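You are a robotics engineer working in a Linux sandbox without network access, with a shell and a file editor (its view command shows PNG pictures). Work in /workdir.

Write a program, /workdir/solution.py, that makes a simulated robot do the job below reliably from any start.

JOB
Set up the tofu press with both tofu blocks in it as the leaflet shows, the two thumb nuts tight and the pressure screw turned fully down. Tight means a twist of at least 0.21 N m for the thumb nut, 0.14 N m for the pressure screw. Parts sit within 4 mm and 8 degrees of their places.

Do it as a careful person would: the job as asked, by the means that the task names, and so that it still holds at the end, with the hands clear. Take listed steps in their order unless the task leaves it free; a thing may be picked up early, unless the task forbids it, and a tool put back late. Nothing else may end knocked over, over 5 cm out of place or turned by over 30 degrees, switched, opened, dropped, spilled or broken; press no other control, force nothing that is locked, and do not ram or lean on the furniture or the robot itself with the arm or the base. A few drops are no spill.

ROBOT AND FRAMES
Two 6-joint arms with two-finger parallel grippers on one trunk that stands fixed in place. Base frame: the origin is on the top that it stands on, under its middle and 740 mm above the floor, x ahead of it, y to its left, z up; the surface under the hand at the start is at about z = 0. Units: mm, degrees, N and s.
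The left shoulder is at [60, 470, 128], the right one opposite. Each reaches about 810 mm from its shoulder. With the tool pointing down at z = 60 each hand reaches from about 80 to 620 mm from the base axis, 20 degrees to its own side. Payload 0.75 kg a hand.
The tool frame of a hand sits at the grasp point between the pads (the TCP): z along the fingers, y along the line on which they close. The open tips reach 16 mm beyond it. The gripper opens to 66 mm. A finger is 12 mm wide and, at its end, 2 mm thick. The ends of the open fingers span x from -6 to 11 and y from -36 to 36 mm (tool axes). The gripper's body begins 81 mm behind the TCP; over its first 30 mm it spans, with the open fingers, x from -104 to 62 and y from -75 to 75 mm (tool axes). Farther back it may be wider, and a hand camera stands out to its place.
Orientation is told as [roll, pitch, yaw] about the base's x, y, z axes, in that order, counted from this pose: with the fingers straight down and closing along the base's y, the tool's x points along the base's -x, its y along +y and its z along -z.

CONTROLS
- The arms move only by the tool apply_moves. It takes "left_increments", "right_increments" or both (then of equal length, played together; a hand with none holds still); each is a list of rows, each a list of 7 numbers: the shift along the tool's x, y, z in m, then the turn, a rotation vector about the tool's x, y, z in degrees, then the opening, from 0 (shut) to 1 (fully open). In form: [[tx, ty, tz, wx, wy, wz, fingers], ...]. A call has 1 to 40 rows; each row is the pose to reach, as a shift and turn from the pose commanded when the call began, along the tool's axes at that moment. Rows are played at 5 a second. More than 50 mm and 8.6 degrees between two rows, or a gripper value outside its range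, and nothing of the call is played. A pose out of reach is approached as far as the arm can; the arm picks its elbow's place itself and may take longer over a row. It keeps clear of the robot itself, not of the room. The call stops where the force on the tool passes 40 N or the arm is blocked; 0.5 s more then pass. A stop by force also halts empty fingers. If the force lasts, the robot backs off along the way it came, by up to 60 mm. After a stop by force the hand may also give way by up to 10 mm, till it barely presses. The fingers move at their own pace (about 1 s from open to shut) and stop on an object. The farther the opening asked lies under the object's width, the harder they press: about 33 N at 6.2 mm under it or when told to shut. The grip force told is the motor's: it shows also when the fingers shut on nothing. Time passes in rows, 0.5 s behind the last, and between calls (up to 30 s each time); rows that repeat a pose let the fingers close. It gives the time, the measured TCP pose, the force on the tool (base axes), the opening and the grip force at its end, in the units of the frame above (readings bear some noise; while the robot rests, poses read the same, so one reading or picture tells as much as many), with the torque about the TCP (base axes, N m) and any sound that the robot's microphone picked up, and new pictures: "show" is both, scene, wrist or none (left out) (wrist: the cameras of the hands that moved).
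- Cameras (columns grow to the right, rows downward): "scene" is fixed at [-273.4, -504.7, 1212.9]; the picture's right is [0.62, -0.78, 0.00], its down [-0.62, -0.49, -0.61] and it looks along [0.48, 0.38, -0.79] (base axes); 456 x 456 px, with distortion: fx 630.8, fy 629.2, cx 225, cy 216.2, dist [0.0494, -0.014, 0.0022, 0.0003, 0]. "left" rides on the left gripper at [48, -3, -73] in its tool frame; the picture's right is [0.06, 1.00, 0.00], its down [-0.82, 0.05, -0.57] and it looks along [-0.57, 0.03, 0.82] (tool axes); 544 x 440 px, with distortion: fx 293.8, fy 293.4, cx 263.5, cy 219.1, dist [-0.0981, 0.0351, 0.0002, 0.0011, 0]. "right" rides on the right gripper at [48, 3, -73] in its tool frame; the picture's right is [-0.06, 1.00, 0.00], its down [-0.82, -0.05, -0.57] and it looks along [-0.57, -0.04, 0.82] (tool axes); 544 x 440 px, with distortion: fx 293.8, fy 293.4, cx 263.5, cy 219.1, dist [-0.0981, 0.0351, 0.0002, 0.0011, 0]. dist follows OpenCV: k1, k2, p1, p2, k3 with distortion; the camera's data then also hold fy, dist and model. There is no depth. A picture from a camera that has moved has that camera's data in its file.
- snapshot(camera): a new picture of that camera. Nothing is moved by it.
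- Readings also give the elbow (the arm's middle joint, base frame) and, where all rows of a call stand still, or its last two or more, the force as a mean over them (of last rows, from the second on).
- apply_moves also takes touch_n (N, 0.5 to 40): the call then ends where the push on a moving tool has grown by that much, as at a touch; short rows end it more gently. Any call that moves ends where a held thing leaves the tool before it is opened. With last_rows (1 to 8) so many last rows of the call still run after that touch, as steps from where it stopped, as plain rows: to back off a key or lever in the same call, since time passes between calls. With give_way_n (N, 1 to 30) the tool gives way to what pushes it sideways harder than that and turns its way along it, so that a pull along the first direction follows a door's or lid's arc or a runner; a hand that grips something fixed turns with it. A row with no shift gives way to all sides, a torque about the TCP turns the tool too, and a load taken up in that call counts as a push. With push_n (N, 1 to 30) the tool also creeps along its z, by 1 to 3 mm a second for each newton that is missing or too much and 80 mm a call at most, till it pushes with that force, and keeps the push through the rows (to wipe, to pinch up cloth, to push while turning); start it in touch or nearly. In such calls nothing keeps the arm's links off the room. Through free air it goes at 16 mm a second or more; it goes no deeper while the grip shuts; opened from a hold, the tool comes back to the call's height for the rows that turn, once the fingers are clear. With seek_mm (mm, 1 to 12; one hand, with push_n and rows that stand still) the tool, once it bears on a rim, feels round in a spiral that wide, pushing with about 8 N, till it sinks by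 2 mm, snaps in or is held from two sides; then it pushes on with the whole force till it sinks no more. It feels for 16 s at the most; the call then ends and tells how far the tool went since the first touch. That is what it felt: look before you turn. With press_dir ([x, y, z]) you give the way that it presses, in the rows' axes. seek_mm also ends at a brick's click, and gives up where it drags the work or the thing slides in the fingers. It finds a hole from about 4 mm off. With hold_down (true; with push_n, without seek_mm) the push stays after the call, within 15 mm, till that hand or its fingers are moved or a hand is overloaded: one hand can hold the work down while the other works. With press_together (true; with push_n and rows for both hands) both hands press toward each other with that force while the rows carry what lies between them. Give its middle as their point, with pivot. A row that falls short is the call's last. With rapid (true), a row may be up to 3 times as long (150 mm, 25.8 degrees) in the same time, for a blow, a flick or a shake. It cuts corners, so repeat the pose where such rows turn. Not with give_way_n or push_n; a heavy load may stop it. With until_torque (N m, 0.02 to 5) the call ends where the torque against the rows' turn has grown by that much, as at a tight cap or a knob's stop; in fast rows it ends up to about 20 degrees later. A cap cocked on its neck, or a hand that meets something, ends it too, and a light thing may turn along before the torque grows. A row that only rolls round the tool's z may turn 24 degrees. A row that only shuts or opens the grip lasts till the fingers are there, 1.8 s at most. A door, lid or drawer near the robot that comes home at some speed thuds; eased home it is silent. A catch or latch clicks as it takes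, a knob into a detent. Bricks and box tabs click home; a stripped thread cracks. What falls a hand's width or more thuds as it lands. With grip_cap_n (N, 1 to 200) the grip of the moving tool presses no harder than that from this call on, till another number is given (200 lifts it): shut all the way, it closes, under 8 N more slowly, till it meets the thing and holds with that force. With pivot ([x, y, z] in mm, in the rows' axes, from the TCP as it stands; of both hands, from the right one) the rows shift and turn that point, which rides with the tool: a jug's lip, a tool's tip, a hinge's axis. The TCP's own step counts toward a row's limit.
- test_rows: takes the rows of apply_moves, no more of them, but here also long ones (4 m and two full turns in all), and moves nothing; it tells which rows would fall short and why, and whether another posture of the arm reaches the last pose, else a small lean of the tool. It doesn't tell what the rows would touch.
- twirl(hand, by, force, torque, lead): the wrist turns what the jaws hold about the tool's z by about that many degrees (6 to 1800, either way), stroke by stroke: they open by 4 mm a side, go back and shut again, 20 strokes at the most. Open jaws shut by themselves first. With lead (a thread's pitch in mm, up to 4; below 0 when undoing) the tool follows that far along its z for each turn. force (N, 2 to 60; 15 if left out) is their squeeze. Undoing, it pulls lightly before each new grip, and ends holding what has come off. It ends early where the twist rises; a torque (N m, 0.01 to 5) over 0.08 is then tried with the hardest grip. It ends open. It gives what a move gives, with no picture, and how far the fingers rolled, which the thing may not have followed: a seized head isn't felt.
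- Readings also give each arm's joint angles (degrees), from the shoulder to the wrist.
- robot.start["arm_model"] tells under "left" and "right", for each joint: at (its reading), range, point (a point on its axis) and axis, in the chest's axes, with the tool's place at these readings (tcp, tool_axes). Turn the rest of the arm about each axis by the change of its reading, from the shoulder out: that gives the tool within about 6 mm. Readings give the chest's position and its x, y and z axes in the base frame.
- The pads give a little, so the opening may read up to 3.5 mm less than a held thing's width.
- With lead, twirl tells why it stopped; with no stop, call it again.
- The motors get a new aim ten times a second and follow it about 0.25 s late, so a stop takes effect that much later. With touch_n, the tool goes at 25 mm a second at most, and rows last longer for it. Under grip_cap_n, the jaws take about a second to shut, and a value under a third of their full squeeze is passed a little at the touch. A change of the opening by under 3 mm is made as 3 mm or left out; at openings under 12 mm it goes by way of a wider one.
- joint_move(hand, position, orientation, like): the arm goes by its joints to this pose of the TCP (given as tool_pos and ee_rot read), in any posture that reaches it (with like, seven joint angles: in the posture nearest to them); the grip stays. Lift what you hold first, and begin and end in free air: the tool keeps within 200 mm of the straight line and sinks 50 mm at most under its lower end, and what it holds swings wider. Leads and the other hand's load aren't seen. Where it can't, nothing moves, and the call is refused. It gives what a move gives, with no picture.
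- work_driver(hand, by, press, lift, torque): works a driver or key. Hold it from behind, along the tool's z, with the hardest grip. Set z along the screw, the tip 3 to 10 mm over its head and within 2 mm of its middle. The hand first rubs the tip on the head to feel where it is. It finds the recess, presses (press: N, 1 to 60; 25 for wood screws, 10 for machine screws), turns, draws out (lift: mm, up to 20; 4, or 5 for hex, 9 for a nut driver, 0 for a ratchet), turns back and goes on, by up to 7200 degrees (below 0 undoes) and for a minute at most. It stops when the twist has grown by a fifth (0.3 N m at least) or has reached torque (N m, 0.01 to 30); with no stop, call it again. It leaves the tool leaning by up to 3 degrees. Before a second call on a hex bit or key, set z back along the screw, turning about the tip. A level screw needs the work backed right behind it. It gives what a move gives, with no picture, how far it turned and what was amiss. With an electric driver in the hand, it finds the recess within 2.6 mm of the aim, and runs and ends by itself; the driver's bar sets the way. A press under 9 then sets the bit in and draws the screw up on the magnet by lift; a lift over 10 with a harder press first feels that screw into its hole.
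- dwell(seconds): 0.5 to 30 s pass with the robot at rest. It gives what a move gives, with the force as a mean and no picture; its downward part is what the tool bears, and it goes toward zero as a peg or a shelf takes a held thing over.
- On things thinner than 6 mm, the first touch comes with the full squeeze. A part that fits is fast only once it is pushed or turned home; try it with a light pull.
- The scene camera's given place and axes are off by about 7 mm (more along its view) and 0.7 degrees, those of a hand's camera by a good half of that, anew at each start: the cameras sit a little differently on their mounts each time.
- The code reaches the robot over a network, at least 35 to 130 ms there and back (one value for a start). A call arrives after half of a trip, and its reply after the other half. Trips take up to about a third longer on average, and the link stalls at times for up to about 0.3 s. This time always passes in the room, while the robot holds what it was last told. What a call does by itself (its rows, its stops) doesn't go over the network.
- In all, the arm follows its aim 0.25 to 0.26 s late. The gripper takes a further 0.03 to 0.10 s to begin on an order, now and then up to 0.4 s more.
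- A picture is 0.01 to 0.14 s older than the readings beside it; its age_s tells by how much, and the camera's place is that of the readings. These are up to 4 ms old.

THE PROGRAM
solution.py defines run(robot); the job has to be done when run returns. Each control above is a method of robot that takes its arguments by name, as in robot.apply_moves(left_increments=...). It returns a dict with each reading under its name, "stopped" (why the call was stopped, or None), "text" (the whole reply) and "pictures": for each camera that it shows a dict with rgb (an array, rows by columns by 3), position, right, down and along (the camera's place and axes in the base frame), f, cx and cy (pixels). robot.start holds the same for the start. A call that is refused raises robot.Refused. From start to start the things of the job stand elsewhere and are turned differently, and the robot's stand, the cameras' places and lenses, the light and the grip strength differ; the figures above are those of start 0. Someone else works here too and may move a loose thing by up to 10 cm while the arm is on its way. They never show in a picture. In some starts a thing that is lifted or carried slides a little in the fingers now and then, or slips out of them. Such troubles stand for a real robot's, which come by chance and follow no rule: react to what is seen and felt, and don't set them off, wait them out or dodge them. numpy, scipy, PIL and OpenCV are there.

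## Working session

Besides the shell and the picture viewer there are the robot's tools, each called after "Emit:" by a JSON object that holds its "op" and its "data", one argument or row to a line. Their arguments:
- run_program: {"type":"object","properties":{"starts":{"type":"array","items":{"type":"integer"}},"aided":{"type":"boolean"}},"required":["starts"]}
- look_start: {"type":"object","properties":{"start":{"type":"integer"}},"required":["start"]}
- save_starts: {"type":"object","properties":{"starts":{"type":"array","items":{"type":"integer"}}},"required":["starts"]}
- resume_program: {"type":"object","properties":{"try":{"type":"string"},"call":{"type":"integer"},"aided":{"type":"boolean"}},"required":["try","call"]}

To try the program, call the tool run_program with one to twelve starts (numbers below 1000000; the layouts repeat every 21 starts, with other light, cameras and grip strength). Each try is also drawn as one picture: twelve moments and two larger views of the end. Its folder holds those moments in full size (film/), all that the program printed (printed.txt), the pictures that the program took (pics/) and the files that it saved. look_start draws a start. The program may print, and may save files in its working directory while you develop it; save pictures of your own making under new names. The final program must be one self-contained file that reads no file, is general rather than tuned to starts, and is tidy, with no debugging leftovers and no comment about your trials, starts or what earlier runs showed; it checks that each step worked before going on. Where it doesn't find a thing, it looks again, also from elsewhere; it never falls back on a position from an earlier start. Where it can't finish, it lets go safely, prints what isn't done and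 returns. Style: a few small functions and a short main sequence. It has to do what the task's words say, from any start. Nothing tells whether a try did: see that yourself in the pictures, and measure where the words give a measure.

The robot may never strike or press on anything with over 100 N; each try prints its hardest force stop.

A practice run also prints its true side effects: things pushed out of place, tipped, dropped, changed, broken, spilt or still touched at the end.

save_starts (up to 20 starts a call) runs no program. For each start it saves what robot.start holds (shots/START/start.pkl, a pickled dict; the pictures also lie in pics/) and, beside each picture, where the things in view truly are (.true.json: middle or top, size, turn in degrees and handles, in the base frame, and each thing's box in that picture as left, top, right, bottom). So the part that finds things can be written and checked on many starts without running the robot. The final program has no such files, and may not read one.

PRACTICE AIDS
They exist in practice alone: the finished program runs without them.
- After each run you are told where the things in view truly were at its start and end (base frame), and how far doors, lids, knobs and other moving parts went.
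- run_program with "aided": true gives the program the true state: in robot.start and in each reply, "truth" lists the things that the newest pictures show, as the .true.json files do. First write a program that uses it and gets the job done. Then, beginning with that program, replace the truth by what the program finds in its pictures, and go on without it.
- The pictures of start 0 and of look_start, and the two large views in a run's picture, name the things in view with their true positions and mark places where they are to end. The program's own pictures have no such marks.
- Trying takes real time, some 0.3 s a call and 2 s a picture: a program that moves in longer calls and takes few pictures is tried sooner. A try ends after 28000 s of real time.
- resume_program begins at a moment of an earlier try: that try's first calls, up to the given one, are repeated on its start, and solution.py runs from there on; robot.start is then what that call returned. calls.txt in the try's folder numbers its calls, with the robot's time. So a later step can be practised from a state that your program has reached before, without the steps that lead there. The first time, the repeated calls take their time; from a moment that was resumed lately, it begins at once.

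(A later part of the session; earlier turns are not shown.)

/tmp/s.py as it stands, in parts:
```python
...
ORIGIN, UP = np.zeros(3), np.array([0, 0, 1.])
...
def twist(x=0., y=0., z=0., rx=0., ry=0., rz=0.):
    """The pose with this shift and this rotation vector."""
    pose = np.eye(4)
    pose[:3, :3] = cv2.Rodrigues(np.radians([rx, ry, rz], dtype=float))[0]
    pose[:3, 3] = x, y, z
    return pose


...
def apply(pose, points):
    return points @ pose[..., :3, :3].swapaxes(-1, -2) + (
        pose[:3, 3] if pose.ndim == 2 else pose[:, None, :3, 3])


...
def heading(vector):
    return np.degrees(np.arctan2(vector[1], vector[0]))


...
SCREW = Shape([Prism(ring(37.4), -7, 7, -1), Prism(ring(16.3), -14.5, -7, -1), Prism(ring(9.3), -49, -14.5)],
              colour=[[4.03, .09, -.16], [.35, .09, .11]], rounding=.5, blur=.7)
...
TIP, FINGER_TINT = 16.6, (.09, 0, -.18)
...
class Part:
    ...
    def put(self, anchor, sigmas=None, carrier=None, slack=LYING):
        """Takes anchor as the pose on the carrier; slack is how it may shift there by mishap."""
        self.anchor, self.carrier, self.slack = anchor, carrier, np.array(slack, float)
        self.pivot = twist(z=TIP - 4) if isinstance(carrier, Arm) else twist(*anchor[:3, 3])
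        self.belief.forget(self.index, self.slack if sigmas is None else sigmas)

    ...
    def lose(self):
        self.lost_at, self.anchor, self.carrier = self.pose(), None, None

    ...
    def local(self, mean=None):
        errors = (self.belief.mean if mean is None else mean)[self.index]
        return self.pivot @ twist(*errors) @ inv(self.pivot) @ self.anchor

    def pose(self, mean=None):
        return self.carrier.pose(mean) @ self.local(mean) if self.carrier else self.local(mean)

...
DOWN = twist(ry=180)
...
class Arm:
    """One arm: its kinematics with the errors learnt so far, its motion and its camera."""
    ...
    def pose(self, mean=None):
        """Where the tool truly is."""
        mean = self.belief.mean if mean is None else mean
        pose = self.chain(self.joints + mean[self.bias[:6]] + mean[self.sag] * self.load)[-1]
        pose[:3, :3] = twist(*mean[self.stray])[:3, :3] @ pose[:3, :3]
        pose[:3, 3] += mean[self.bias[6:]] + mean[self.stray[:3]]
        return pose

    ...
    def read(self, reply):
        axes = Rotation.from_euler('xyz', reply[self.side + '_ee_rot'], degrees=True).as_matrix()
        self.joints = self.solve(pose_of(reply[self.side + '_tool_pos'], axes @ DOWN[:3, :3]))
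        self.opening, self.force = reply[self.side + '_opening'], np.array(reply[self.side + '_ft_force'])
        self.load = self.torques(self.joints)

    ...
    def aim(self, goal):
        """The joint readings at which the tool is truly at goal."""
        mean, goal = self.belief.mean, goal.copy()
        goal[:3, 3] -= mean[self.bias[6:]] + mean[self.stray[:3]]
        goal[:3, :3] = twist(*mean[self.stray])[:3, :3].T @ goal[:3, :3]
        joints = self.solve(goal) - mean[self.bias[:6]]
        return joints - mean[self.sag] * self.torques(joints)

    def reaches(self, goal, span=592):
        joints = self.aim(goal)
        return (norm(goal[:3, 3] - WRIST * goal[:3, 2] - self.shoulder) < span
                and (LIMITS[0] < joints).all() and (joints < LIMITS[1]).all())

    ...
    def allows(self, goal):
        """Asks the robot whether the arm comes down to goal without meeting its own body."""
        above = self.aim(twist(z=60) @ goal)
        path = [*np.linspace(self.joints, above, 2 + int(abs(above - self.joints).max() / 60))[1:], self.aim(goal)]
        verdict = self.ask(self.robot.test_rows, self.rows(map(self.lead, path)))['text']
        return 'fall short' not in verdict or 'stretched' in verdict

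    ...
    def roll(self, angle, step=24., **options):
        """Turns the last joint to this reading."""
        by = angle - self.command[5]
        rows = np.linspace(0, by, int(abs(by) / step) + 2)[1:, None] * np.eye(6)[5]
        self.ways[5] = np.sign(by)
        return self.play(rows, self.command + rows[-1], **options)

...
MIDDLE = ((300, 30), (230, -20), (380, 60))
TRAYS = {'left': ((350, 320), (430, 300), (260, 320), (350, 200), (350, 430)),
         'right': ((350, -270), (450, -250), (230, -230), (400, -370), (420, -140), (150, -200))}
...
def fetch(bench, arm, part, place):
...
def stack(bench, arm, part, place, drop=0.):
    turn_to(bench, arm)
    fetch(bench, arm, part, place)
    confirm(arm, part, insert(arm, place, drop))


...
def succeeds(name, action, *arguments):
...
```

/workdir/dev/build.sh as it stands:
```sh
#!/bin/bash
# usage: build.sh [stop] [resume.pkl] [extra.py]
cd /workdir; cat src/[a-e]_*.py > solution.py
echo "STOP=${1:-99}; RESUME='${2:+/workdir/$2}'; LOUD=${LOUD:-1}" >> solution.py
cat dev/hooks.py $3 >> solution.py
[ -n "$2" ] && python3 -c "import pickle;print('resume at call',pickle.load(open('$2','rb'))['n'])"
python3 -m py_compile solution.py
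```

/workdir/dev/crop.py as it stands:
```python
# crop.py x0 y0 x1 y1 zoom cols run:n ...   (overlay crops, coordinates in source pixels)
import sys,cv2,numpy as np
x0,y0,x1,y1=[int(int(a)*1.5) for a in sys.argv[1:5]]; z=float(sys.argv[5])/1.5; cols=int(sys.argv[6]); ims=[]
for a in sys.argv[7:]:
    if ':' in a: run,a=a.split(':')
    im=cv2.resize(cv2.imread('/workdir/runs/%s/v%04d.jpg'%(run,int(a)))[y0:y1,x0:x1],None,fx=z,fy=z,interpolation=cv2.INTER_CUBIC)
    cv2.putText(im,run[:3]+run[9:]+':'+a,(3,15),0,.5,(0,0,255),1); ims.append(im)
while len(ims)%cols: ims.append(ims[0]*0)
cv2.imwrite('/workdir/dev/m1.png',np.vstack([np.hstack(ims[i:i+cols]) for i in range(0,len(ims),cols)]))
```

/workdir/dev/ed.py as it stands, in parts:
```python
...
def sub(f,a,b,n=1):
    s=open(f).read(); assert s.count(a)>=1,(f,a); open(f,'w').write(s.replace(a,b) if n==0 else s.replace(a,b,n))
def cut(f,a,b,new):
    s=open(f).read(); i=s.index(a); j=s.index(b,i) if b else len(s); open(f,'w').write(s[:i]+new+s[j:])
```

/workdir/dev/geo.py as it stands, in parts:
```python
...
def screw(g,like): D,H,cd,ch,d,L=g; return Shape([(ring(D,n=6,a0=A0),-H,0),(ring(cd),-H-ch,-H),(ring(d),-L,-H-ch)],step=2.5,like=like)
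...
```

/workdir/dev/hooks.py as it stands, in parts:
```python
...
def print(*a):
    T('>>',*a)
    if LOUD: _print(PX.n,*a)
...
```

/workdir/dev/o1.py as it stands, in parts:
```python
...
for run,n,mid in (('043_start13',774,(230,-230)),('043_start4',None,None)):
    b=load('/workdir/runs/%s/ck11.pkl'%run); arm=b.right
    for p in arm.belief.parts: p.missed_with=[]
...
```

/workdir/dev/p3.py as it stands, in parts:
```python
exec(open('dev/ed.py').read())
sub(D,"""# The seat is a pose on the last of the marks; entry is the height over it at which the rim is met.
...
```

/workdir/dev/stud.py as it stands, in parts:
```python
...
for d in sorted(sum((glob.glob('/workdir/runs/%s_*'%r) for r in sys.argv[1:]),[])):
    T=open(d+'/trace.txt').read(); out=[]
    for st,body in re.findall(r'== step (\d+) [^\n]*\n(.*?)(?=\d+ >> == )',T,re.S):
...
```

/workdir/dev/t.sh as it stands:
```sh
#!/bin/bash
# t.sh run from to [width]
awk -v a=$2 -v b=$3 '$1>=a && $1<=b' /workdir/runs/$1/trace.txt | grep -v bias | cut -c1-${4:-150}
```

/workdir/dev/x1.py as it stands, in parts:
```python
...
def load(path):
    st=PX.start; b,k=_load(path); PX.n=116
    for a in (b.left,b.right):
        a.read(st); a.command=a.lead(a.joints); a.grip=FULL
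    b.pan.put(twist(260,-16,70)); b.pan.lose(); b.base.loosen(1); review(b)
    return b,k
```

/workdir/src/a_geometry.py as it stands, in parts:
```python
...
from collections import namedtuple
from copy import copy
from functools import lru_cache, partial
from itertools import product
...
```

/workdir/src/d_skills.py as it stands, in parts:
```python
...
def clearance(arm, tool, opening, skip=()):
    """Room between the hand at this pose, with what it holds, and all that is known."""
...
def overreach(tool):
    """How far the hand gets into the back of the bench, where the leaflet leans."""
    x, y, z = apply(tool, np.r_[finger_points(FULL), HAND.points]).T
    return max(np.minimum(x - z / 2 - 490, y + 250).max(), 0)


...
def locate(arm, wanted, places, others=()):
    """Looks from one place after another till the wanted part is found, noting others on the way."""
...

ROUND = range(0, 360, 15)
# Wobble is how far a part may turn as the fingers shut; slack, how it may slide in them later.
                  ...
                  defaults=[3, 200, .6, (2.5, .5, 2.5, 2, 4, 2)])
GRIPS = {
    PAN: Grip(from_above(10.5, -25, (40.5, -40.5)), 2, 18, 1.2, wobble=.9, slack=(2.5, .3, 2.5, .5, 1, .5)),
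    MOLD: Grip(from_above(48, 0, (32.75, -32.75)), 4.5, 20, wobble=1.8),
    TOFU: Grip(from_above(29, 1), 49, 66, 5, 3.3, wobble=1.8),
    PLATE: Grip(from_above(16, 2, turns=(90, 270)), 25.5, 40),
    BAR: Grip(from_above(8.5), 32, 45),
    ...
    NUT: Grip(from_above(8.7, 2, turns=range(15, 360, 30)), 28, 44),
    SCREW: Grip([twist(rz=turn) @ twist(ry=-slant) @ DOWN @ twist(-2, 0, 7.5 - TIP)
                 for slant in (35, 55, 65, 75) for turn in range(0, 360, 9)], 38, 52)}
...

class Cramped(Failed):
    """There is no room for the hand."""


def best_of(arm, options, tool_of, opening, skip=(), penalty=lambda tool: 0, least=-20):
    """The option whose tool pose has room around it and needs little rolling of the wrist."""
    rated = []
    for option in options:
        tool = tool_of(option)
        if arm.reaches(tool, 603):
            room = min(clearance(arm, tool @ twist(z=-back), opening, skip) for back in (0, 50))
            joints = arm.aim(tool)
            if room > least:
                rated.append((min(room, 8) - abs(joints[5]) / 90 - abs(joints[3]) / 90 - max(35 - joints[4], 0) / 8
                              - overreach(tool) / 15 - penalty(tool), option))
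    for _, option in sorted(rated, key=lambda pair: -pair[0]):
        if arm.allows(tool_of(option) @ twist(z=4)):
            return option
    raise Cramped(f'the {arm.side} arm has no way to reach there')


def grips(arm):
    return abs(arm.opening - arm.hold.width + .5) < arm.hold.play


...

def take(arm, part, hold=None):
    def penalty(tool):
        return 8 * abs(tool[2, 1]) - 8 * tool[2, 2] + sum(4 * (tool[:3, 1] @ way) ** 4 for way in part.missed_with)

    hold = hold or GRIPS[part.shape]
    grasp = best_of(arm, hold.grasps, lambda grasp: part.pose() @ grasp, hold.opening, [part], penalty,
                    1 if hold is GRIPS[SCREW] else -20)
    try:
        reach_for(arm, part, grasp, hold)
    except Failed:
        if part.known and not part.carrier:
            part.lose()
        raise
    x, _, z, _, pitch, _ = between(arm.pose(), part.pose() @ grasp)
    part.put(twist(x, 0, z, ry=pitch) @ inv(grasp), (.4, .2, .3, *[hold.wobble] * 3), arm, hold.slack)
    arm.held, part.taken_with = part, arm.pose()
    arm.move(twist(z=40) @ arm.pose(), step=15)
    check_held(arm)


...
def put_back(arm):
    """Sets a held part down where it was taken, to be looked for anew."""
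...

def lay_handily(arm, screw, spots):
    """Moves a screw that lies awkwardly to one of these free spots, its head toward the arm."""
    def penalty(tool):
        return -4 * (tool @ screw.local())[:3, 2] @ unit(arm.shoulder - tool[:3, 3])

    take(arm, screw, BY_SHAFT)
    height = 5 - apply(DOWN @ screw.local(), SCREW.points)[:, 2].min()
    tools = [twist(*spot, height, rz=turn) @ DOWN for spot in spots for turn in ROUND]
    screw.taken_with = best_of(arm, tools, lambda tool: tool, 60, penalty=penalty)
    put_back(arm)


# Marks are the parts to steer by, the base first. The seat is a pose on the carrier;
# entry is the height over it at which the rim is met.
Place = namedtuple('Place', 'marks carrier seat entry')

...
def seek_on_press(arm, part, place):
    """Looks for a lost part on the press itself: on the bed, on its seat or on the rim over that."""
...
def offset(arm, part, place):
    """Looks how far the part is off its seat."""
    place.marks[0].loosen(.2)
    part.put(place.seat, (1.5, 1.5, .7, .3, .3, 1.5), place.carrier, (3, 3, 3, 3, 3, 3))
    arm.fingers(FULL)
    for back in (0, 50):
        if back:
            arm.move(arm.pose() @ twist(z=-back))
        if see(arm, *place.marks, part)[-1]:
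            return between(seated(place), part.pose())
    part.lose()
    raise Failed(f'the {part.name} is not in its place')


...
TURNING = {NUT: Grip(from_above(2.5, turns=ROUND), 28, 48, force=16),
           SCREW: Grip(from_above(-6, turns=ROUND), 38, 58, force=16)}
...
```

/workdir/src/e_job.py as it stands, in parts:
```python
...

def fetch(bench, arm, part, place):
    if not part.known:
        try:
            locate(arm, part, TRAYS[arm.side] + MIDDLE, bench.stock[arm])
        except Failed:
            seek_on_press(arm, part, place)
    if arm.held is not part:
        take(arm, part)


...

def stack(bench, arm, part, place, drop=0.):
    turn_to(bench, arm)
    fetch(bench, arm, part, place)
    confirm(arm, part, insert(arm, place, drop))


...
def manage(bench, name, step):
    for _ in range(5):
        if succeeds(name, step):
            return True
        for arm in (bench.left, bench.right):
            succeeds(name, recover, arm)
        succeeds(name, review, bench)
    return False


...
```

```bash
cd /workdir; dev/t.sh 051_start127 384 412 170 | grep -v "search\|test "; python3 - <<'E'
import pickle,numpy as np,glob
np.set_printoptions(precision=2,suppress=True)
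for f in sorted(glob.glob('runs/051_start127/l03[89]*.pkl')+glob.glob('runs/051_start127/l04[01]*.pkl')):
    d=pickle.load(open(f,'rb')); print(d['n'],[ (t['centre'],t.get('tilt')) for t in d['truth'] if 'nut' in t['name']])
E
```

```text
384    obs washer True r0.43 r0.71 s0.94/32 shift [-0. -0.  0.  0. -0.  0.] at [322.7 -17.  132.4]
385 apply r [319.9  -8.5 143.9] F [ 5.8 10.5  1.5] M 0.02 op 33.6 0.0 
386 apply r [319.8  -8.6 144. ] F [ 3.1  5.3 -0.4] M 0.02 op 33.6 0.0 
387 apply r [318.7  -8.5 188.1] F [ -5.7 -10.6  -4.1] M -0.07 op 33.6 0.1 
388 apply r [318.3  -6.8 188.6] F [-2.  -4.4 -1.5] M -0.03 op 65.6 0.1 
389    obs base True r0.73 s0.96/195 shift [-0.1 -0.  -0.   0.  -0.   0. ] at [231.6 -14.2  -1.1]
389    obs cross bar True r0.69 s0.75/137 r0.70 s0.80/137 shift [-0.   0.   0.1 -0.  -0.   0. ] at [230.4 -13.3 112.3]
389    obs washer True r0.83 s0.97/34 shift [-0.5  0.2  0.7  0.  -0.1 -0.1] at [322.9 -17.  128.9]
389 >> off washer [-0.5  0.2  0.7  0.  -0.1 -0.1]
389 >> == step 9 first nut
391 apply r [ 378.1 -176.4   90.8] F [1.5 1.1 2. ] M 0.06 op 65.6 0.1 
392    obs thumb nut True r0.85 s0.85/60 r0.85 s0.85/60 shift [-0.  -0.   0.1  0.  -0.  -0. ] at [ 375.4 -183.     3.4]
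392    obs screw holder True r0.90 s0.97/110 shift [-0.1 -0.   0.2  0.  -0.   0. ] at [ 425.7 -264.     3.9]
393 apply r [ 377.6 -176.2   53. ] F [1.5 0.9 2.2] M -0.05 op 49.6 0.0 
394    obs thumb nut True r0.81 s0.86/60 r0.82 s0.88/60 shift [ 0.   0.   0.   0.  -0.   0.1] at [ 375.4 -183.     3.4]
394    obs screw holder True r0.80 s0.96/56 shift [-0.   0.   0.   0.1 -0.   0. ] at [ 425.7 -264.     4. ]
395 apply r [ 377.3 -176.6   48.4] F [0.9 1.2 2.1] M -0.08 op 43.6 0.1 
396 apply r [ 377.  -176.4   44.5] F [1.4 0.  2.6] M 0.05 op 43.6 0.1 
397 apply r [ 376.9 -176.8   40.9] F [0.4 0.7 2.1] M 0.01 op 43.6 0.1 
398 apply r [ 375.6 -175.9   35.5] F [-1.2  0.   1.2] M -0.03 op 43.6 0.1 
399 apply r [ 377.6 -176.9   31.7] F [1.1 0.3 2.3] M 0.03 op 43.6 0.1 
400 apply r [ 377.2 -175.8   28. ] F [1.1 1.  2.3] M -0.05 op 43.6 0.1 
400    glide True [-0.4 -0.6  0.2] [ 0.1 -0.2  0.1]
401 apply r [ 376.  -176.4   26.8] F [-0.9 -1.3  1.8] M 0.0 op 0.0 18.8 {'grip_cap_n': 200}
402 apply r [ 376.  -176.5   26.7] F [-1.2 -0.3  0.4] M 0.01 op 0.0 18.6 
402 >> first nut: the fingers shut to 0 mm on the thumb nut
403 apply l [260.2 428.6 260.5] F [ 0.2 -0.7 -0.4] M 0.01 op 66.0 0.1 
404 apply r [ 376.3 -176.3   26.4] F [ 0.8 -0.1  1.5] M -0.01 op 12.0 0.2 
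405 apply r [ 376.5 -176.8   76.2] F [-1.  -1.2 -4.2] M 0.03 op 12.0 0.0 
406 apply r [215.1 -45.  232.4] F [-2.8 -6.7 -3.3] M -0.02 op 65.6 0.0 
407    obs base True r0.75 s0.73/276 r0.77 s0.88/274 r0.74 s0.73/271 r0.77 s0.87/275 shift [ 0.7  0.2 -0.  -0.   0.  -0.2] at [230.8 -14.3  -1.2]
408    obs mold True r0.83 s0.84/224 r0.84 s0.84/224 shift [-0. -0. -0. -0.  0. -0.] at [231.2 -14.6  25.5]
408    obs cross bar True r0.86 s0.99/189 shift [ 0.  0. -0. -0. -0.  0.] at [229.8 -13.6 112.2]
409 apply r [ 342.9 -205.8  259.7] F [ 2.2  2.3 -1.4] M -0.05 op 65.6 0.1 
410    obs pressure screw True r0.76 s0.74/84 r0.73 s0.82/83 r0.88 s0.87/88 shift [ 3.2 -2.6 -1.8  6.7  9.3  8.4] at [ 389.5 -295.8   23. ]
410    obs screw holder True r0.87 s0.98/113 shift [-0. -0.  0. -0. -0. -0.] at [ 425.7 -264.     4.1]
411 apply r [ 314.6 -290.3  258.6] F [3.4 3.6 1.8] M 0.02 op 65.6 0.0 
412    obs pressure screw True r0.84 s0.88/80 r0.85 s0.90/80 shift [-0.5  0.3  0.2  0.2  0.7  0.5] at [ 389.6 -295.5   23.4]
412    obs screw holder True r0.86 s0.92/106 shift [-0.1 -0.   0.  -0.  -0.  -0. ] at [ 425.6 -264.     4.1]
412    obs thumb nut True r0.78 s0.95/61 shift [ 0.3  0.1 -0.1  0.   0.   3.9] at [ 299.8 -152.9    3.4]
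384 [([377.0, -181.0, 12.0], 0), ([275.0, -237.0, 12.0], 0)]
389 [([377.0, -181.0, 12.0], 0), ([275.0, -237.0, 12.0], 0)]
392 [([377.0, -181.0, 12.0], 0), ([275.0, -237.0, 12.0], 0)]
394 [([377.0, -181.0, 12.0], 0), ([275.0, -237.0, 12.0], 0)]
407 [([301.0, -152.0, 12.0], 0), ([275.0, -237.0, 12.0], 0)]
408 [([301.0, -152.0, 12.0], 0), ([275.0, -237.0, 12.0], 0)]
410 [([301.0, -152.0, 12.0], 0), ([275.0, -237.0, 12.0], 0)]
412 [([301.0, -152.0, 12.0], 0), ([275.0, -237.0, 12.0], 0)]
415 [([301.0, -152.0, 12.0], 0), ([275.0, -237.0, 12.0], 0)]
417 [([301.0, -152.0, 12.0], 0), ([275.0, -237.0, 12.0], 0)]
```

```bash
cd /workdir; dev/t.sh 051_start133 208 250 190 | grep -v "search\|test "; python3 - <<'E'
import pickle,numpy as np,glob
np.set_printoptions(precision=2,suppress=True)
for f in sorted(glob.glob('runs/051_start133/l02[0-4]*.pkl')):
    d=pickle.load(open(f,'rb')); print(d['n'],d['tcp'][:3,3],[ (t['centre'],t.get('tilt')) for t in d['truth'] if 'block' in t['name']])
E
```

```text
208 apply l [261.8 -22.3 126.1] F [ 1.5 -4.6  0.6] M 0.05 op 48.8 2.1 
208    glide True [ 0.8 -0.4  1. ] [-0.1  0.9 -0.1]
208 >> lowered tofu block 48 [-0.8  0.4 47. ] [-0.1 -0.9  0.1]
209 apply l [263.  -23.2 125. ] F [ 1.3 -2.3  0.8] M -0.07 op 48.8 1.9 
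210 apply l [263.  -22.8 118.7] F [ 1.7 -1.6  0.8] M -0.03 op 48.8 2.4 
211 apply l [261.5 -22.3 110.6] F [ 1.5 -3.8  0.7] M 0.03 op 48.8 2.1 
212 apply l [262.6 -22.5 107.7] F [ 1.  -2.7  0.4] M 0.0 op 48.8 2.2 
213 apply l [262.8 -22.4 102.7] F [ 1.9 -2.   0.5] M -0.03 op 48.8 2.4 
214 apply l [262.3 -22.2  99.9] F [ 0.9 -0.9  1.3] M 0.07 op 48.8 2.8 
215 apply l [262.4 -22.5  96.3] F [ 0.1 -1.2  1. ] M 0.05 op 48.8 2.5 
216 apply l [262.6 -23.   92.2] F [ 0.5 -1.   0.9] M 0.1 op 48.8 2.8 
217 apply l [262.1 -22.4  88.6] F [ 0.8 -0.4  1.8] M 0.05 op 48.8 2.1 
217    glide True [ 0.4 -0.2  0.5] [ 0.1  0.5 -0.6]
217 >> lowered tofu block 10 [-0.4  0.2  9.5] [ 0.1 -0.5  0.6]
218    obs tofu block True r0.43 r0.61 s0.61/26 r0.61 s0.76/45 shift [-2.8 -0.3 23.5  1.  -1.9  0.2] at [259.  -16.9  67.4]
219 apply l [260.9 -21.9 105.4] F [-0.2 -0.3 -4.1] M 0.08 op 48.8 1.8 
220 apply l [262.8 -24.  150.9] F [ 0.   1.  -3.6] M 0.0 op 48.8 2.2 
221    obs base True r0.68 s0.84/127 r0.68 s0.84/126 shift [-0.  -0.2 -0.   0.  -0.  -0. ] at [237.3 -15.5  -0.5]
221    obs mold True r0.49 s0.62/160 r0.58 s0.67/160 r0.43 r0.62 s0.69/160 shift [ 0.6 -0.3 -0.   0.   0.2 -0.2] at [236.6 -15.6  26.3]
221    obs tofu block False r0.44 r0.55 s0.61/49 r0.49 s0.81/51 shift [ 0. -0.  0. -0.  0. -0.] at [259.4 -19.1 129.6]
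221 >> second tofu block: the tofu block is not seen in the fingers
222 apply l [263.7 -22.7 199.6] F [-3.8 10.7 -4.6] M -0.03 op 48.8 2.3 
223    obs tofu block True r0.37 r0.49 s0.57/42 r0.42 r0.64 s0.74/52 shift [  2.6   0.2 -19.7   2.5   5.5  -1.3] at [263.  -18.3 158.9]
224 apply r [ 258.5 -425.3  261.4] F [ 0.3 -0.9 -0.3] M 0.03 op 65.9 0.1 
226 apply l [260.7 -19.3 163.3] F [  4.1 -10.9   0.9] M -0.04 op 48.8 2.5 
227    obs base True r0.66 s0.86/178 r0.66 s0.88/176 shift [ 0.2  0.2  0.   0.  -0.   0. ] at [237.  -15.7  -0.5]
227    obs mold True r0.76 s0.88/104 r0.76 s0.88/104 shift [-0.   0.  -0.1 -0.   0.1 -0. ] at [236.3 -15.8  26.2]
227    obs tofu block True r0.52 s0.66/51 r0.70 s0.70/52 r0.55 s0.73/53 r0.79 s0.95/52 shift [-0.1 -0.3 -3.8 -3.1 -3.5  1.2] at [263.2 -16.5 119.2]
228 apply l [259.4 -22.1 157.6] F [-3.8  9.2 -2.3] M 0.06 op 48.8 2.0 
229 apply l [260.3 -23.4 155.9] F [ 2.7 -6.3  0.6] M -0.04 op 48.8 2.1 
230 apply l [260.3 -21.4 146.8] F [ 4.1 -8.6  0.5] M -0.05 op 48.8 2.3 
231 apply l [261.6 -20.9 139.7] F [-0.3 -0.7 -1.9] M 0.1 op 48.8 2.4 
232 apply l [260.  -21.6 139.9] F [ 0.8 -1.9 -1. ] M -0.12 op 48.8 2.3 
233 apply l [260.9 -23.3 138.3] F [ 1.1 -4.9  0.7] M -0.08 op 48.8 2.2 
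233    glide True [-0.3  1.7  0.3] [ 0.5 -0.6 -0.1]
233 >> lowered tofu block 60 [ 0.4 -1.7 59.7] [0.5 0.6 0.1]
234    obs base True r0.72 s0.84/184 r0.71 s0.87/177 shift [-0.  0. -0.  0. -0. -0.] at [237.  -15.7  -0.5]
234    obs mold True r0.73 s0.95/174 shift [ 0.  -0.   0.3 -0.  -0.1  0. ] at [236.3 -15.8  26.5]
234    obs tofu block True r0.68 s0.84/51 r0.68 s0.83/53 shift [-0.1 -0.1 -0.3 -0.2  0.1 -0.1] at [261.6 -18.6  93.6]
235 apply l [262.1 -22.3 134.6] F [ 2.2 -5.  -0.2] M -0.11 op 48.8 2.4 
236 apply l [261.5 -21.2 132.5] F [ 0.1 -1.6  0.8] M -0.07 op 48.8 2.2 
237 apply l [260.  -22.1 129.4] F [0.7 0.  1.3] M -0.08 op 48.8 2.0 
238 apply l [260.2 -22.6 126.5] F [-0.3 -0.7  1. ] M 0.08 op 48.8 2.3 
238    glide True [0.6 0.7 0.7] [ 0.4 -0.3  0.1]
238 >> lowered tofu block 48 [-0.6 -0.7 47.3] [ 0.4  0.3 -0.1]
239 apply l [261.5 -21.3 121.1] F [ 0.9 -0.1  1. ] M -0.02 op 48.8 2.3 
240 apply l [260.4 -21.8 115.1] F [ 0.7 -3.   1. ] M 0.04 op 48.8 3.0 
241 apply l [260.9 -22.3 112.8] F [-0.3 -1.1  1. ] M -0.07 op 48.8 2.7 
242 apply l [260.5 -21.2 105.6] F [ 0.2 -1.2  0.6] M -0.03 op 48.8 2.6 
243 apply l [260.8 -22.4 103.3] F [-0.1 -0.4  1.4] M -0.04 op 48.8 2.0 
244 apply l [260.7 -21.6  98. ] F [-0.5  0.   1.5] M -0.02 op 48.8 2.1 
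245 apply l [260.7 -21.5  92.9] F [-0.3 -1.4  1.5] M -0.02 op 48.8 2.4 
246 apply l [261.1 -21.8  89.6] F [ 0.8 -1.5  1.4] M 0.05 op 48.8 2.6 
246    glide True [-0.3  0.1 -0.4] [ 0.7 -0.6  0.1]
246 >> lowered tofu block 10 [ 0.3 -0.1 10.4] [ 0.7  0.5 -0.1]
247    obs tofu block True r0.43 r0.57 s0.59/27 r0.48 r0.62 s0.67/34 shift [-0.3  4.2  5.3  8.1 -6.3  1.2] at [261.3 -12.5  50.6]
248 apply l [261.6 -21.4  87.4] F [ 1.3 -3.7  2.9] M 0.04 op 58.7 0.0 
249 apply l [261.7 -21.3  87.2] F [ 2.  -4.2  2.2] M 0.01 op 58.7 0.1 
250 apply l [261.6 -20.2 128.1] F [ 0.4  0.  -3.4] M 0.01 op 58.7 0.0 
204 [260.22 -17.13 136.4 ] [([268.0, -18.0, 112.0], 1), ([218.0, -16.0, 54.0], 0)]
218 [260.14 -16.62  87.24] [([268.0, -17.0, 63.0], 1), ([218.0, -16.0, 54.0], 0)]
221 [260.97 -18.33 149.43] [([268.0, -19.0, 125.0], 2), ([217.0, -16.0, 54.0], 0)]
223 [261.75 -17.43 198.41] [([269.0, -19.0, 174.0], 2), ([217.0, -16.0, 54.0], 0)]
227 [258.94 -14.   162.14] [([269.0, -16.0, 138.0], 5), ([217.0, -16.0, 54.0], 0)]
234 [259.11 -17.76 137.08] [([268.0, -19.0, 113.0], 1), ([217.0, -16.0, 54.0], 0)]
247 [259.05 -15.95  88.79] [([268.0, -17.0, 64.0], 1), ([217.0, -16.0, 54.0], 0)]
```

```bash
cd /workdir; cp -r src dev/src_v5; cat dev/ed.py; python3 - <<'E'
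exec(open('dev/ed.py').read())
cut(D,"ROUND = range(0, 360, 15)","GRIPS = {",'''def by_head(slants):
    """Grasps of the screw's head from behind, the camera on the side of the shaft."""
    return Grip([twist(rz=turn) @ twist(ry=-slant) @ DOWN @ twist(-2, 0, 7.5 - TIP)
                 for slant in slants for turn in range(0, 360, 9)], 38, 52, room=3)


def by_shaft(pose):
    """Grasps of a lying screw's shaft that go so deep that it may be level or lean on its tip."""
    tips = twist(*apply(pose, -30 * UP)[:2], pose[2, 3] - 15, rz=heading(pose[:, 2]))
    return Grip([inv(pose) @ tips @ twist(ry=lean) @ DOWN @ twist(z=-TIP, rz=roll)
                 for lean in (-15, 0, 15) for roll in (0, 180)], 9.5, 24)


ROUND = range(0, 360, 15)
# Wobble is how far a part may turn as the fingers shut; slack, how it may slide in them later.
Grip = namedtuple('Grip', 'grasps width opening play force wobble slack room',
                  defaults=[3, 200, .6, (2.5, .5, 2.5, 2, 4, 2), -25])
''')
cut(D,"    SCREW: Grip([twist(rz=turn)","class Cramped",'''    SCREW: by_head((35, 55))}


''')
cut(D,"def best_of(","def grips(",'''def ease(arm, tool, opening, skip=(), least=-25):
    """Rates a pose of the tool by the room around it and by how little the wrist has to roll."""
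    if not arm.reaches(tool, 603):
        return -np.inf
    room = min(8, *(clearance(arm, tool @ twist(z=-back), opening, skip) for back in (0, 50)))
    room -= overreach(tool) / 5
    *_, forearm, bend, wrist = arm.aim(tool)
    return room - (abs(forearm) + abs(wrist)) / 90 - max(35 - bend, 0) / 8 if room > least else -np.inf


def best_of(arm, options, tool_of, opening, skip=(), penalty=lambda tool: 0, least=-25):
    """The option whose pose of the tool is easiest."""
    tools = [tool_of(option) for option in options]
    ratings = np.array([ease(arm, tool, opening, skip, least) - penalty(tool) for tool in tools])
    for k in np.argsort(-ratings)[:np.isfinite(ratings).sum()]:
        if arm.allows(tools[k] @ twist(z=4)):
            return options[k]
    raise Cramped(f'the {arm.side} arm has no way to reach there')


''')
sub(D,"""        return 8 * abs(tool[2, 1]) - 8 * tool[2, 2] + sum(4 * (tool[:3, 1] @ way) ** 4 for way in part.missed_with)
""","""        missed = sum(4 * (tool[:3, 1] @ way) ** 4 for way in part.missed_with)
        return missed + 8 * abs(tool[2, 1]) - 8 * (tool[:3, 2] @ part.pose()[:3, 2]) ** 2
""")
sub(D,"""hold.opening, [part], penalty,
                    1 if hold is GRIPS[SCREW] else -20)""","""hold.opening, [part], penalty, hold.room)""")
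cut(D,"def lay_handily(","# Marks are",'''def lay_handily(arm, screw, spots):
    """Moves a screw that lies awkwardly to one of these free spots, turned so that its head is easy to take."""
    def penalty(tool):
        head = tool @ screw.local()
        taking = twist(*head[:3, 3], rz=heading(head[:, 2])) @ twist(ry=35) @ DOWN @ twist(z=-9)
        return min(-ease(arm, taking, 52), 20)

    take(arm, screw, by_shaft(screw.pose()))
    lying = twist(*-screw.pose()[:3, 3]) @ arm.pose()
    tools = [twist(*spot, 25, rz=turn) @ lying for spot in spots for turn in ROUND]
    screw.taken_with = best_of(arm, tools, lambda tool: tool, 24, penalty=penalty)
    put_back(arm)


''')
sub(D,"""    part.put(place.seat, (1.5, 1.5, .7, .3, .3, 1.5), place.carrier, (3, 3, 3, 3, 3, 3))
""","""    free = np.array([.3, .3, 1, .3, .3, 1]) if part.shape in TURNING else np.ones(6)
    part.put(place.seat, free * (1.5, 1.5, .7, .3, .3, 1.5), place.carrier, 3 * free)
""")
cut(J,"def fetch(bench","def stack(",'''def fetch(bench, arm, part, place, hold=None):
    if not part.known:
        try:
            locate(arm, part, TRAYS[arm.side] + MIDDLE, bench.stock[arm])
        except Failed:
            seek_on_press(arm, part, place)
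    if arm.held is not part:
        take(arm, part, hold or GRIPS[part.shape])


def fetch_screw(bench, arm, place):
    """Takes the screw by its head, laying it somewhere else first if the hand has no room for that."""
    put_back(arm)
    if bench.screw.known:
        bench.screw.lose()
    try:
        fetch(bench, arm, bench.screw, place)
    except Cramped:
        with suppress(Cramped):
            lay_handily(arm, bench.screw, [part.taken_with[:2, 3] for part in (bench.plate, bench.bar)])
        put_back(arm)
        fetch(bench, arm, bench.screw, place, by_head((35, 55, 65, 75)))


''')
sub(D,"def take(arm, part, hold=None):","def take(arm, part, hold):")
sub(D,"    hold = hold or GRIPS[part.shape]\n","")
sub(A,"from copy import copy\n","from contextlib import suppress\nfrom copy import copy\n")
sub(J,"    for _ in range(5):\n        if succeeds(name, step)","    for _ in range(7):\n        if succeeds(name, step)")
E
sed -n '/^def from_above/,/^def grips/p' src/d_skills.py | head -70; cat dev/o7.py; cat dev/prof.py
```

```text
A='/workdir/src/a_geometry.py';B='/workdir/src/b_vision.py';C='/workdir/src/c_arm.py';D='/workdir/src/d_skills.py';J='/workdir/src/e_job.py';H='/workdir/dev/hooks.py'
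def sub(f,a,b,n=1):
    s=open(f).read(); assert s.count(a)>=1,(f,a); open(f,'w').write(s.replace(a,b) if n==0 else s.replace(a,b,n))
def cut(f,a,b,new):
    s=open(f).read(); i=s.index(a); j=s.index(b,i) if b else len(s); open(f,'w').write(s[:i]+new+s[j:])
def from_above(depth, x=0., sides=(0,), turns=(0, 180)):
    """Grasps with the fingertips at this height of the part."""
    return [twist(rz=turn) @ twist(x, side, depth + TIP) @ DOWN for turn in turns for side in sides]


def by_head(slants):
    """Grasps of the screw's head from behind, the camera on the side of the shaft."""
    return Grip([twist(rz=turn) @ twist(ry=-slant) @ DOWN @ twist(-2, 0, 7.5 - TIP)
                 for slant in slants for turn in range(0, 360, 9)], 38, 52, room=3)


def by_shaft(pose):
    """Grasps of a lying screw's shaft that go so deep that it may be level or lean on its tip."""
    tips = twist(*apply(pose, -30 * UP)[:2], pose[2, 3] - 15, rz=heading(pose[:, 2]))
    return Grip([inv(pose) @ tips @ twist(ry=lean) @ DOWN @ twist(z=-TIP, rz=roll)
                 for lean in (-15, 0, 15) for roll in (0, 180)], 9.5, 24)


ROUND = range(0, 360, 15)
# Wobble is how far a part may turn as the fingers shut; slack, how it may slide in them later.
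Grip = namedtuple('Grip', 'grasps width opening play force wobble slack room',
                  defaults=[3, 200, .6, (2.5, .5, 2.5, 2, 4, 2), -25])
GRIPS = {
    PAN: Grip(from_above(10.5, -25, (40.5, -40.5)), 2, 18, 1.2, wobble=.9, slack=(2.5, .3, 2.5, .5, 1, .5)),
    MOLD: Grip(from_above(48, 0, (32.75, -32.75)), 4.5, 20, wobble=1.8),
    TOFU: Grip(from_above(29, 1), 49, 66, 5, 3.3, wobble=1.8),
    PLATE: Grip(from_above(16, 2, turns=(90, 270)), 25.5, 40),
    BAR: Grip(from_above(8.5), 32, 45),
    WASHER: Grip(from_above(-1.5, 2, turns=(-12, 0, 12, 168, 180, 192)), 24, 36),
    NUT: Grip(from_above(8.7, 2, turns=range(15, 360, 30)), 28, 44),
    SCREW: by_head((35, 55))}


class Cramped(Failed):
    """There is no room for the hand."""


def ease(arm, tool, opening, skip=(), least=-25):
    """Rates a pose of the tool by the room around it and by how little the wrist has to roll."""
    if not arm.reaches(tool, 603):
        return -np.inf
    room = min(8, *(clearance(arm, tool @ twist(z=-back), opening, skip) for back in (0, 50)))
    room -= overreach(tool) / 5
    *_, forearm, bend, wrist = arm.aim(tool)
    return room - (abs(forearm) + abs(wrist)) / 90 - max(35 - bend, 0) / 8 if room > least else -np.inf


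def best_of(arm, options, tool_of, opening, skip=(), penalty=lambda tool: 0, least=-25):
    """The option whose pose of the tool is easiest."""
    tools = [tool_of(option) for option in options]
    ratings = np.array([ease(arm, tool, opening, skip, least) - penalty(tool) for tool in tools])
    for k in np.argsort(-ratings)[:np.isfinite(ratings).sum()]:
        if arm.allows(tools[k] @ twist(z=4)):
            return options[k]
    raise Cramped(f'the {arm.side} arm has no way to reach there')


def grips(arm):
exec(open('/workdir/dev/prof.py').read().split("if __name__")[0])
np.set_printoptions(precision=0,suppress=True,linewidth=200)
b=load('/workdir/runs/045_start14/ck5.pkl'); a=b.right
for h in ((563,-227),(656,-122),(578,-116),(487,-166),(117,-168),(697,-97),(518,-273)):
    out=[]
    for H in (260,230,190,150,120):
        p=viewpoint(a,np.array(h,float),H,0); out.append('%d:%s/%.0f'%(H,a.reaches(p),overreach(p)))
    print(h,*out)
snap('045_start14',227); v=a.look()
for p in b.stock[a]:
    p.anchor=None
for p in b.stock[a]:
    t=time.process_time(); spot(a,v,p,(350,-270),.73); print(p.name,p.known,p.known and p.pose()[:3,3],round(time.process_time()-t,1))
import sys,pickle,cProfile,pstats,time
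src=''.join(open('/workdir/src/'+f).read() for f in sorted(__import__('os').listdir('/workdir/src')) if f.endswith('.py'))
exec(compile(src,'/tmp/sol.py','exec')); open('/tmp/sol.py','w').write(src)
class R: start=pickle.load(open('/workdir/shots/0/start.pkl','rb'))
def load(path):
    st=pickle.load(open(path,'rb')); b=Bench(R); B=b.left.belief; B.mean,B.spread=st['mean'],st['spread']
    for x,d in zip((b.left,b.right),st['arms']): vars(x).update(d)
    for p,d in zip(B.parts,st['parts']):
        vars(p).update(d)
        if isinstance(p.lost_at,list): p.lost_at=None
        if isinstance(p.carrier,str): p.carrier=getattr(b,p.carrier); p.carrier.held=p
        elif p.carrier: p.carrier=B.parts[p.carrier-1]
    return b
def snap(run,n):
    o=pickle.load(open('/workdir/runs/%s/l%04d.pkl'%(run,n),'rb')); R.snapshot=staticmethod(lambda camera:{'pictures':{camera:o['pic']}}); return o
if __name__=='__main__':
    t=time.process_time(); b=load('/workdir/runs/039_start3/ck10.pkl'); print('init',time.process_time()-t)
    snap('039_start3',406); P=cProfile.Profile(time.process_time); P.enable()
    t=time.process_time(); print(see(b.right,b.base,b.bar,b.washers[1])); print('see',time.process_time()-t)
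    P.disable(); pstats.Stats(P).sort_stats('cumtime').print_stats(16)
    b=load('/workdir/runs/039_start3/ck6.pkl'); snap('039_start3',267); v=b.right.look()
    P=cProfile.Profile(time.process_time); P.enable()
    for p in b.stock[b.right]:
        t=time.process_time(); spot(b.right,v,p,(350,-270),.72); print(p.name,p.known,round(time.process_time()-t,1))
    P.disable(); pstats.Stats(P).sort_stats('cumtime').print_stats(14)
```

```bash
cd /workdir; cat > dev/o8.py <<'E'
exec(open('/workdir/dev/prof.py').read().split("if __name__")[0])
import glob
np.set_printoptions(precision=0,suppress=True,linewidth=200)
Arm.allows=lambda s,g:True
done={}
for run in sorted(glob.glob('/workdir/runs/04[68]_start*')+glob.glob('/workdir/runs/051_start*')):
    done[int(run.split('start')[1])%21]=run
for L,run in sorted(done.items()):
    tr=open(run+'/trace.txt').read().split('\n')
    k=[i for i,l in enumerate(tr) if '== step 11' in l][0]
    for l in tr[k:]:
        if 'obs pressure screw True' in l: last=int(l.split()[0])
        if 'grip_cap_n' in l: break
    d=pickle.load(open(run+'/l%04d.pkl'%last,'rb')); P=[p for n,p,h in d['parts'] if n=='pressure screw'][0]
    b=load(run+'/ck11.pkl'); a=b.right; s=b.screw; s.put(P); s.missed_with=[]
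    def choose(hold):
        pen=lambda tool: 8*abs(tool[2,1])-8*(tool[:3,2]@s.pose()[:3,2])**2
        g=best_of(a,hold.grasps,lambda g:s.pose()@g,hold.opening,[s],pen,hold.room); t=s.pose()@g
        return g,'slant %.0f ease %.1f over %.0f ytilt %.0f j'%(np.degrees(np.arccos(-g[2,2])),ease(a,t,hold.opening,[s]),overreach(t),np.degrees(np.arcsin(t[2,1])))+str(a.aim(t)[3:])
    t0=time.process_time()
    try: print(L,P[:3,3],'h%.0f'%heading(P[:,2]),choose(GRIPS[SCREW])[1]); continue
    except Cramped: pass
    try: g,txt=choose(by_shaft(P))
    except Cramped: print(L,'no shaft'); continue
    print(L,P[:3,3],'h%.0f'%heading(P[:,2]),'SHAFT',txt)
    tool=P@g; a.held=s; s.local=lambda m=None:inv(g)
    def penalty(tool):
        head=tool@inv(g); taking=twist(*head[:3,3],rz=heading(head[:,2]))@twist(ry=35)@DOWN@twist(z=-9); return min(-ease(a,taking,52),20)
    lying=twist(*-P[:3,3])@tool
    spots=[p.taken_with[:2,3] for p in(b.plate,b.bar)]
    t=best_of(a,[twist(*sp,25,rz=tu)@lying for sp in spots for tu in ROUND],lambda t:t,24,penalty=penalty)
    e=ease(a,t,24); a.held=None; del s.local; s.put(t@inv(g))
    try: txt=choose(GRIPS[SCREW])[1]
    except Cramped: txt='CRAMPED'
    print('      laid',s.pose()[:3,3],'h%.0f'%heading(s.pose()[:,2]),'ease %.1f'%e,a.aim(t)[3:],'->',txt,'cpu %.1f'%(time.process_time()-t0))
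E
python3 dev/o8.py
```

```text
0 [ 495. -341.   25.] h-151 slant 55 ease 4.1 over 0 ytilt -13 j[ 49.  30. 116.]
1 [ 390. -296.   23.] h82 SHAFT slant 73 ease 2.9 over 0 ytilt -0 j[-13.  62. -45.]
      laid [ 325. -203.   25.] h52 ease 5.3 [-1. 68. -7.] -> slant 55 ease 7.9 over 0 ytilt -5 j[-5. 94. -2.] cpu 2.5
2 [ 487. -293.   24.] h41 SHAFT slant 74 ease -0.7 over 1 ytilt -0 j[ -5.  78. 161.]
      laid [ 257. -238.   25.] h26 ease 2.2 [   6.   62. -165.] -> slant 55 ease 7.8 over 0 ytilt 3 j[11. 84.  8.] cpu 2.5
3 [ 538. -269.   24.] h5 SHAFT slant 99 ease -0.3 over 14 ytilt 0 j[  -9.   46. -156.]
      laid [ 259. -286.   25.] h155 ease 4.8 [13. 59. 43.] -> slant 55 ease 6.8 over 0 ytilt -1 j[-41.  50. -64.] cpu 2.6
4 [ 434. -380.   23.] h-108 SHAFT slant 89 ease 3.5 over 0 ytilt -0 j[  1.  54. -56.]
      laid [ 215. -300.   25.] h162 ease 5.4 [ 0. 45. 58.] -> slant 55 ease 6.9 over 0 ytilt 1 j[-44.  52. -52.] cpu 2.5
5 [ 247. -141.   26.] h-152 slant 55 ease 6.4 over 0 ytilt 6 j[ -42.   35. -103.]
6 [ 572. -213.   22.] h51 SHAFT slant 103 ease -8.9 over 47 ytilt 0 j[ 10.  54. 148.]
      laid [ 261. -256.   25.] h156 ease 4.7 [16. 59. 49.] -> slant 55 ease 6.9 over 0 ytilt -4 j[-45.  51. -50.] cpu 2.2
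7 [ 359. -247.   24.] h178 slant 55 ease 6.5 over 0 ytilt 4 j[-49.  38. -85.]
8 [ 267. -361.   23.] h73 slant 55 ease 7.6 over 0 ytilt 0 j[-17.  73. -21.]
9 [ 256. -252.   26.] h-166 slant 35 ease 6.4 over 0 ytilt 1 j[-61.  34. -78.]
10 [ 439. -408.   28.] h36 SHAFT slant 66 ease 6.8 over 0 ytilt 0 j[ -5.  69. -22.]
      laid [ 322. -298.   25.] h36 ease 5.3 [ 1. 64. -2.] -> slant 55 ease 7.9 over 0 ytilt 3 j[ 2. 80. -5.] cpu 1.8
11 [ 410. -357.   54.] h-96 slant 35 ease 6.4 over 0 ytilt 0 j[ 52.  36. -89.]
12 [ 498. -114.   26.] h-55 SHAFT slant 88 ease -1.0 over 33 ytilt 0 j[ -3.  81. -81.]
      laid [ 263. -216.   25.] h-70 ease 5.4 [ -3.  50. -52.] -> slant 55 ease 6.8 over 0 ytilt 2 j[46. 43. 66.] cpu 1.9
13 [ 123. -146.   20.] h69 SHAFT slant 92 ease 0.5 over 0 ytilt 0 j[-3. 48. 13.]
      laid [ 286. -302.   25.] h39 ease 6.0 [-3. 47. -1.] -> slant 55 ease 7.9 over 0 ytilt 5 j[-1. 88. -4.] cpu 1.7
14 [ 286. -224.   25.] h41 slant 35 ease 7.9 over 0 ytilt -4 j[ 4. 91.  6.]
15 [ 182. -214.   23.] h-36 slant 55 ease 7.0 over 0 ytilt -4 j[39. 60. 52.]
16 [ 456. -359.   23.] h85 SHAFT slant 73 ease 2.2 over 0 ytilt -0 j[-20.  63. -56.]
      laid [ 325. -252.   25.] h40 ease 5.3 [-5. 66.  1.] -> slant 55 ease 7.9 over 0 ytilt -0 j[-5. 90.  2.] cpu 1.7
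17 [ 475. -342.   26.] h160 slant 55 ease 2.2 over 0 ytilt 14 j[-50.  46. -91.]
18 [ 497. -298.   25.] h58 SHAFT slant 90 ease 4.1 over 5 ytilt 0 j[  3.  63. -35.]
      laid [ 269. -301.   25.] h43 ease 6.0 [ 3. 48. -1.] -> slant 55 ease 8.0 over 0 ytilt -2 j[ 0. 87.  3.] cpu 1.6
19 [ 277. -391.   21.] h-90 slant 55 ease 5.6 over 0 ytilt 3 j[48. 50. 44.]
```

```bash
cd /workdir; python3 - <<'E'
exec(open('dev/ed.py').read())
sub(D,"apply(pose, -30 * UP)[:2], pose[2, 3] - 15,","apply(pose, -33 * UP)[:2], pose[2, 3] - 16,")
sub(D,"for lean in (-15, 0, 15) for roll","for lean in (-16, -8, 0, 8) for roll")
E
python3 dev/o8.py | grep -v laid; LOUD=0 dev/build.sh 99 runs/051_start132/ck11.pkl; for r in 051_start129 051_start127 051_start136 051_start137 048_start117 048_start118; do python3 -c "import pickle;print('$r',pickle.load(open('runs/$r/ck11.pkl','rb'))['n'])"; done; cat dev/x1.py | head -20
```

```text
0 [ 495. -341.   25.] h-151 slant 55 ease 4.1 over 0 ytilt -13 j[ 49.  30. 116.]
1 [ 390. -296.   23.] h82 SHAFT slant 88 ease 2.5 over 0 ytilt -0 j[  0.  50. -60.]
2 [ 487. -293.   24.] h41 SHAFT slant 81 ease -3.6 over 0 ytilt -0 j[ -3.  68. 159.]
3 [ 538. -269.   24.] h5 SHAFT slant 92 ease -1.0 over 14 ytilt 0 j[  -4.   56. -160.]
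4 [ 434. -380.   23.] h-108 SHAFT slant 89 ease 2.5 over 0 ytilt -0 j[  1.  54. -56.]
5 [ 247. -141.   26.] h-152 slant 55 ease 6.4 over 0 ytilt 6 j[ -42.   35. -103.]
6 [ 572. -213.   22.] h51 SHAFT slant 104 ease -9.4 over 44 ytilt 0 j[ 11.  52. 147.]
7 [ 359. -247.   24.] h178 slant 55 ease 6.5 over 0 ytilt 4 j[-49.  38. -85.]
8 [ 267. -361.   23.] h73 slant 55 ease 7.6 over 0 ytilt 0 j[-17.  73. -21.]
9 [ 256. -252.   26.] h-166 slant 35 ease 6.4 over 0 ytilt 1 j[-61.  34. -78.]
10 [ 439. -408.   28.] h36 SHAFT slant 73 ease 7.1 over 0 ytilt 0 j[ -3.  61. -25.]
11 [ 410. -357.   54.] h-96 slant 35 ease 6.4 over 0 ytilt 0 j[ 52.  36. -89.]
12 [ 498. -114.   26.] h-55 SHAFT slant 96 ease -0.2 over 20 ytilt 0 j[-11.  83. -77.]
13 [ 123. -146.   20.] h69 SHAFT slant 92 ease -0.5 over 0 ytilt 0 j[-3. 48. 13.]
14 [ 286. -224.   25.] h41 slant 35 ease 7.9 over 0 ytilt -4 j[ 4. 91.  6.]
15 [ 182. -214.   23.] h-36 slant 55 ease 7.0 over 0 ytilt -4 j[39. 60. 52.]
16 [ 456. -359.   23.] h85 SHAFT slant 88 ease 1.8 over 0 ytilt -0 j[ -4.  55. -72.]
17 [ 475. -342.   26.] h160 slant 55 ease 2.2 over 0 ytilt 14 j[-50.  46. -91.]
18 [ 497. -298.   25.] h58 SHAFT slant 90 ease 3.6 over 3 ytilt 0 j[  3.  62. -35.]
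19 [ 277. -391.   21.] h-90 slant 55 ease 5.6 over 0 ytilt 3 j[48. 50. 44.]
resume at call 632
051_start129 677
051_start127 754
051_start136 672
051_start137 751
048_start117 666
048_start118 757
_load=load
def load(path):
    st=PX.start; b,k=_load(path); PX.n=116
    for a in (b.left,b.right):
        a.read(st); a.command=a.lead(a.joints); a.grip=FULL
    b.pan.put(twist(260,-16,70)); b.pan.lose(); b.base.loosen(1); review(b)
    return b,k
```

```bash
cd /workdir; n=$(grep "== step 11" runs/051_start128/trace.txt | cut -d' ' -f1); dev/t.sh 051_start128 $n 678 150 | grep "obs pressure\|obs screw h"; python3 dev/crop.py 150 0 700 400 0.6 3 051_start128:663 051_start136:676 051_start127:758 2>&1 | tail -1; ls runs/051_start128/v06[6]* runs/051_start136/v067* runs/051_start127/v07[56]*
```

```text
661    obs screw holder True r0.91 s1.00/94 shift [ 0.   0.1  0.  -0.   0.  -0. ] at [ 422.9 -310.     5.1]
663    obs pressure screw True r0.86 s0.91/81 shift [-1.  -0.  -0.3  0.1  1.2  0.6] at [ 487.9 -293.6   23.8]
666    obs pressure screw True r0.87 s0.89/90 r0.87 s0.94/84 shift [-0.2  0.1  0.  -0.  -0.4  0.1] at [ 487.8 -293.5   24. ]
666    obs screw holder True r0.78 s0.99/47 shift [ 0.  -0.2 -0.  -0.  -0.   0. ] at [ 423.1 -310.     5.1]
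668    obs pressure screw True r0.80 s0.91/79 shift [-0.   0.1 -0.  -0.2 -0.1  1.6] at [ 487.1 -293.4   24.5]
668    obs screw holder True r0.76 s0.98/46 shift [-0. -0.  0. -0. -0.  0.] at [ 423.1 -310.     5.1]
678    obs pressure screw True r0.73 s0.96/64 shift [ 0.  -0.  -0.  -0.2 -0.1  0. ] at [ 486.6 -292.6   61.8]
runs/051_start127/v0754.jpg
runs/051_start127/v0756.jpg
runs/051_start127/v0758.jpg
runs/051_start127/v0761.jpg
runs/051_start127/v0763.jpg
runs/051_start128/v0661.jpg
runs/051_start128/v0663.jpg
runs/051_start128/v0666.jpg
runs/051_start128/v0668.jpg
runs/051_start136/v0672.jpg
runs/051_start136/v0674.jpg
runs/051_start136/v0676.jpg
runs/051_start136/v0679.jpg
```

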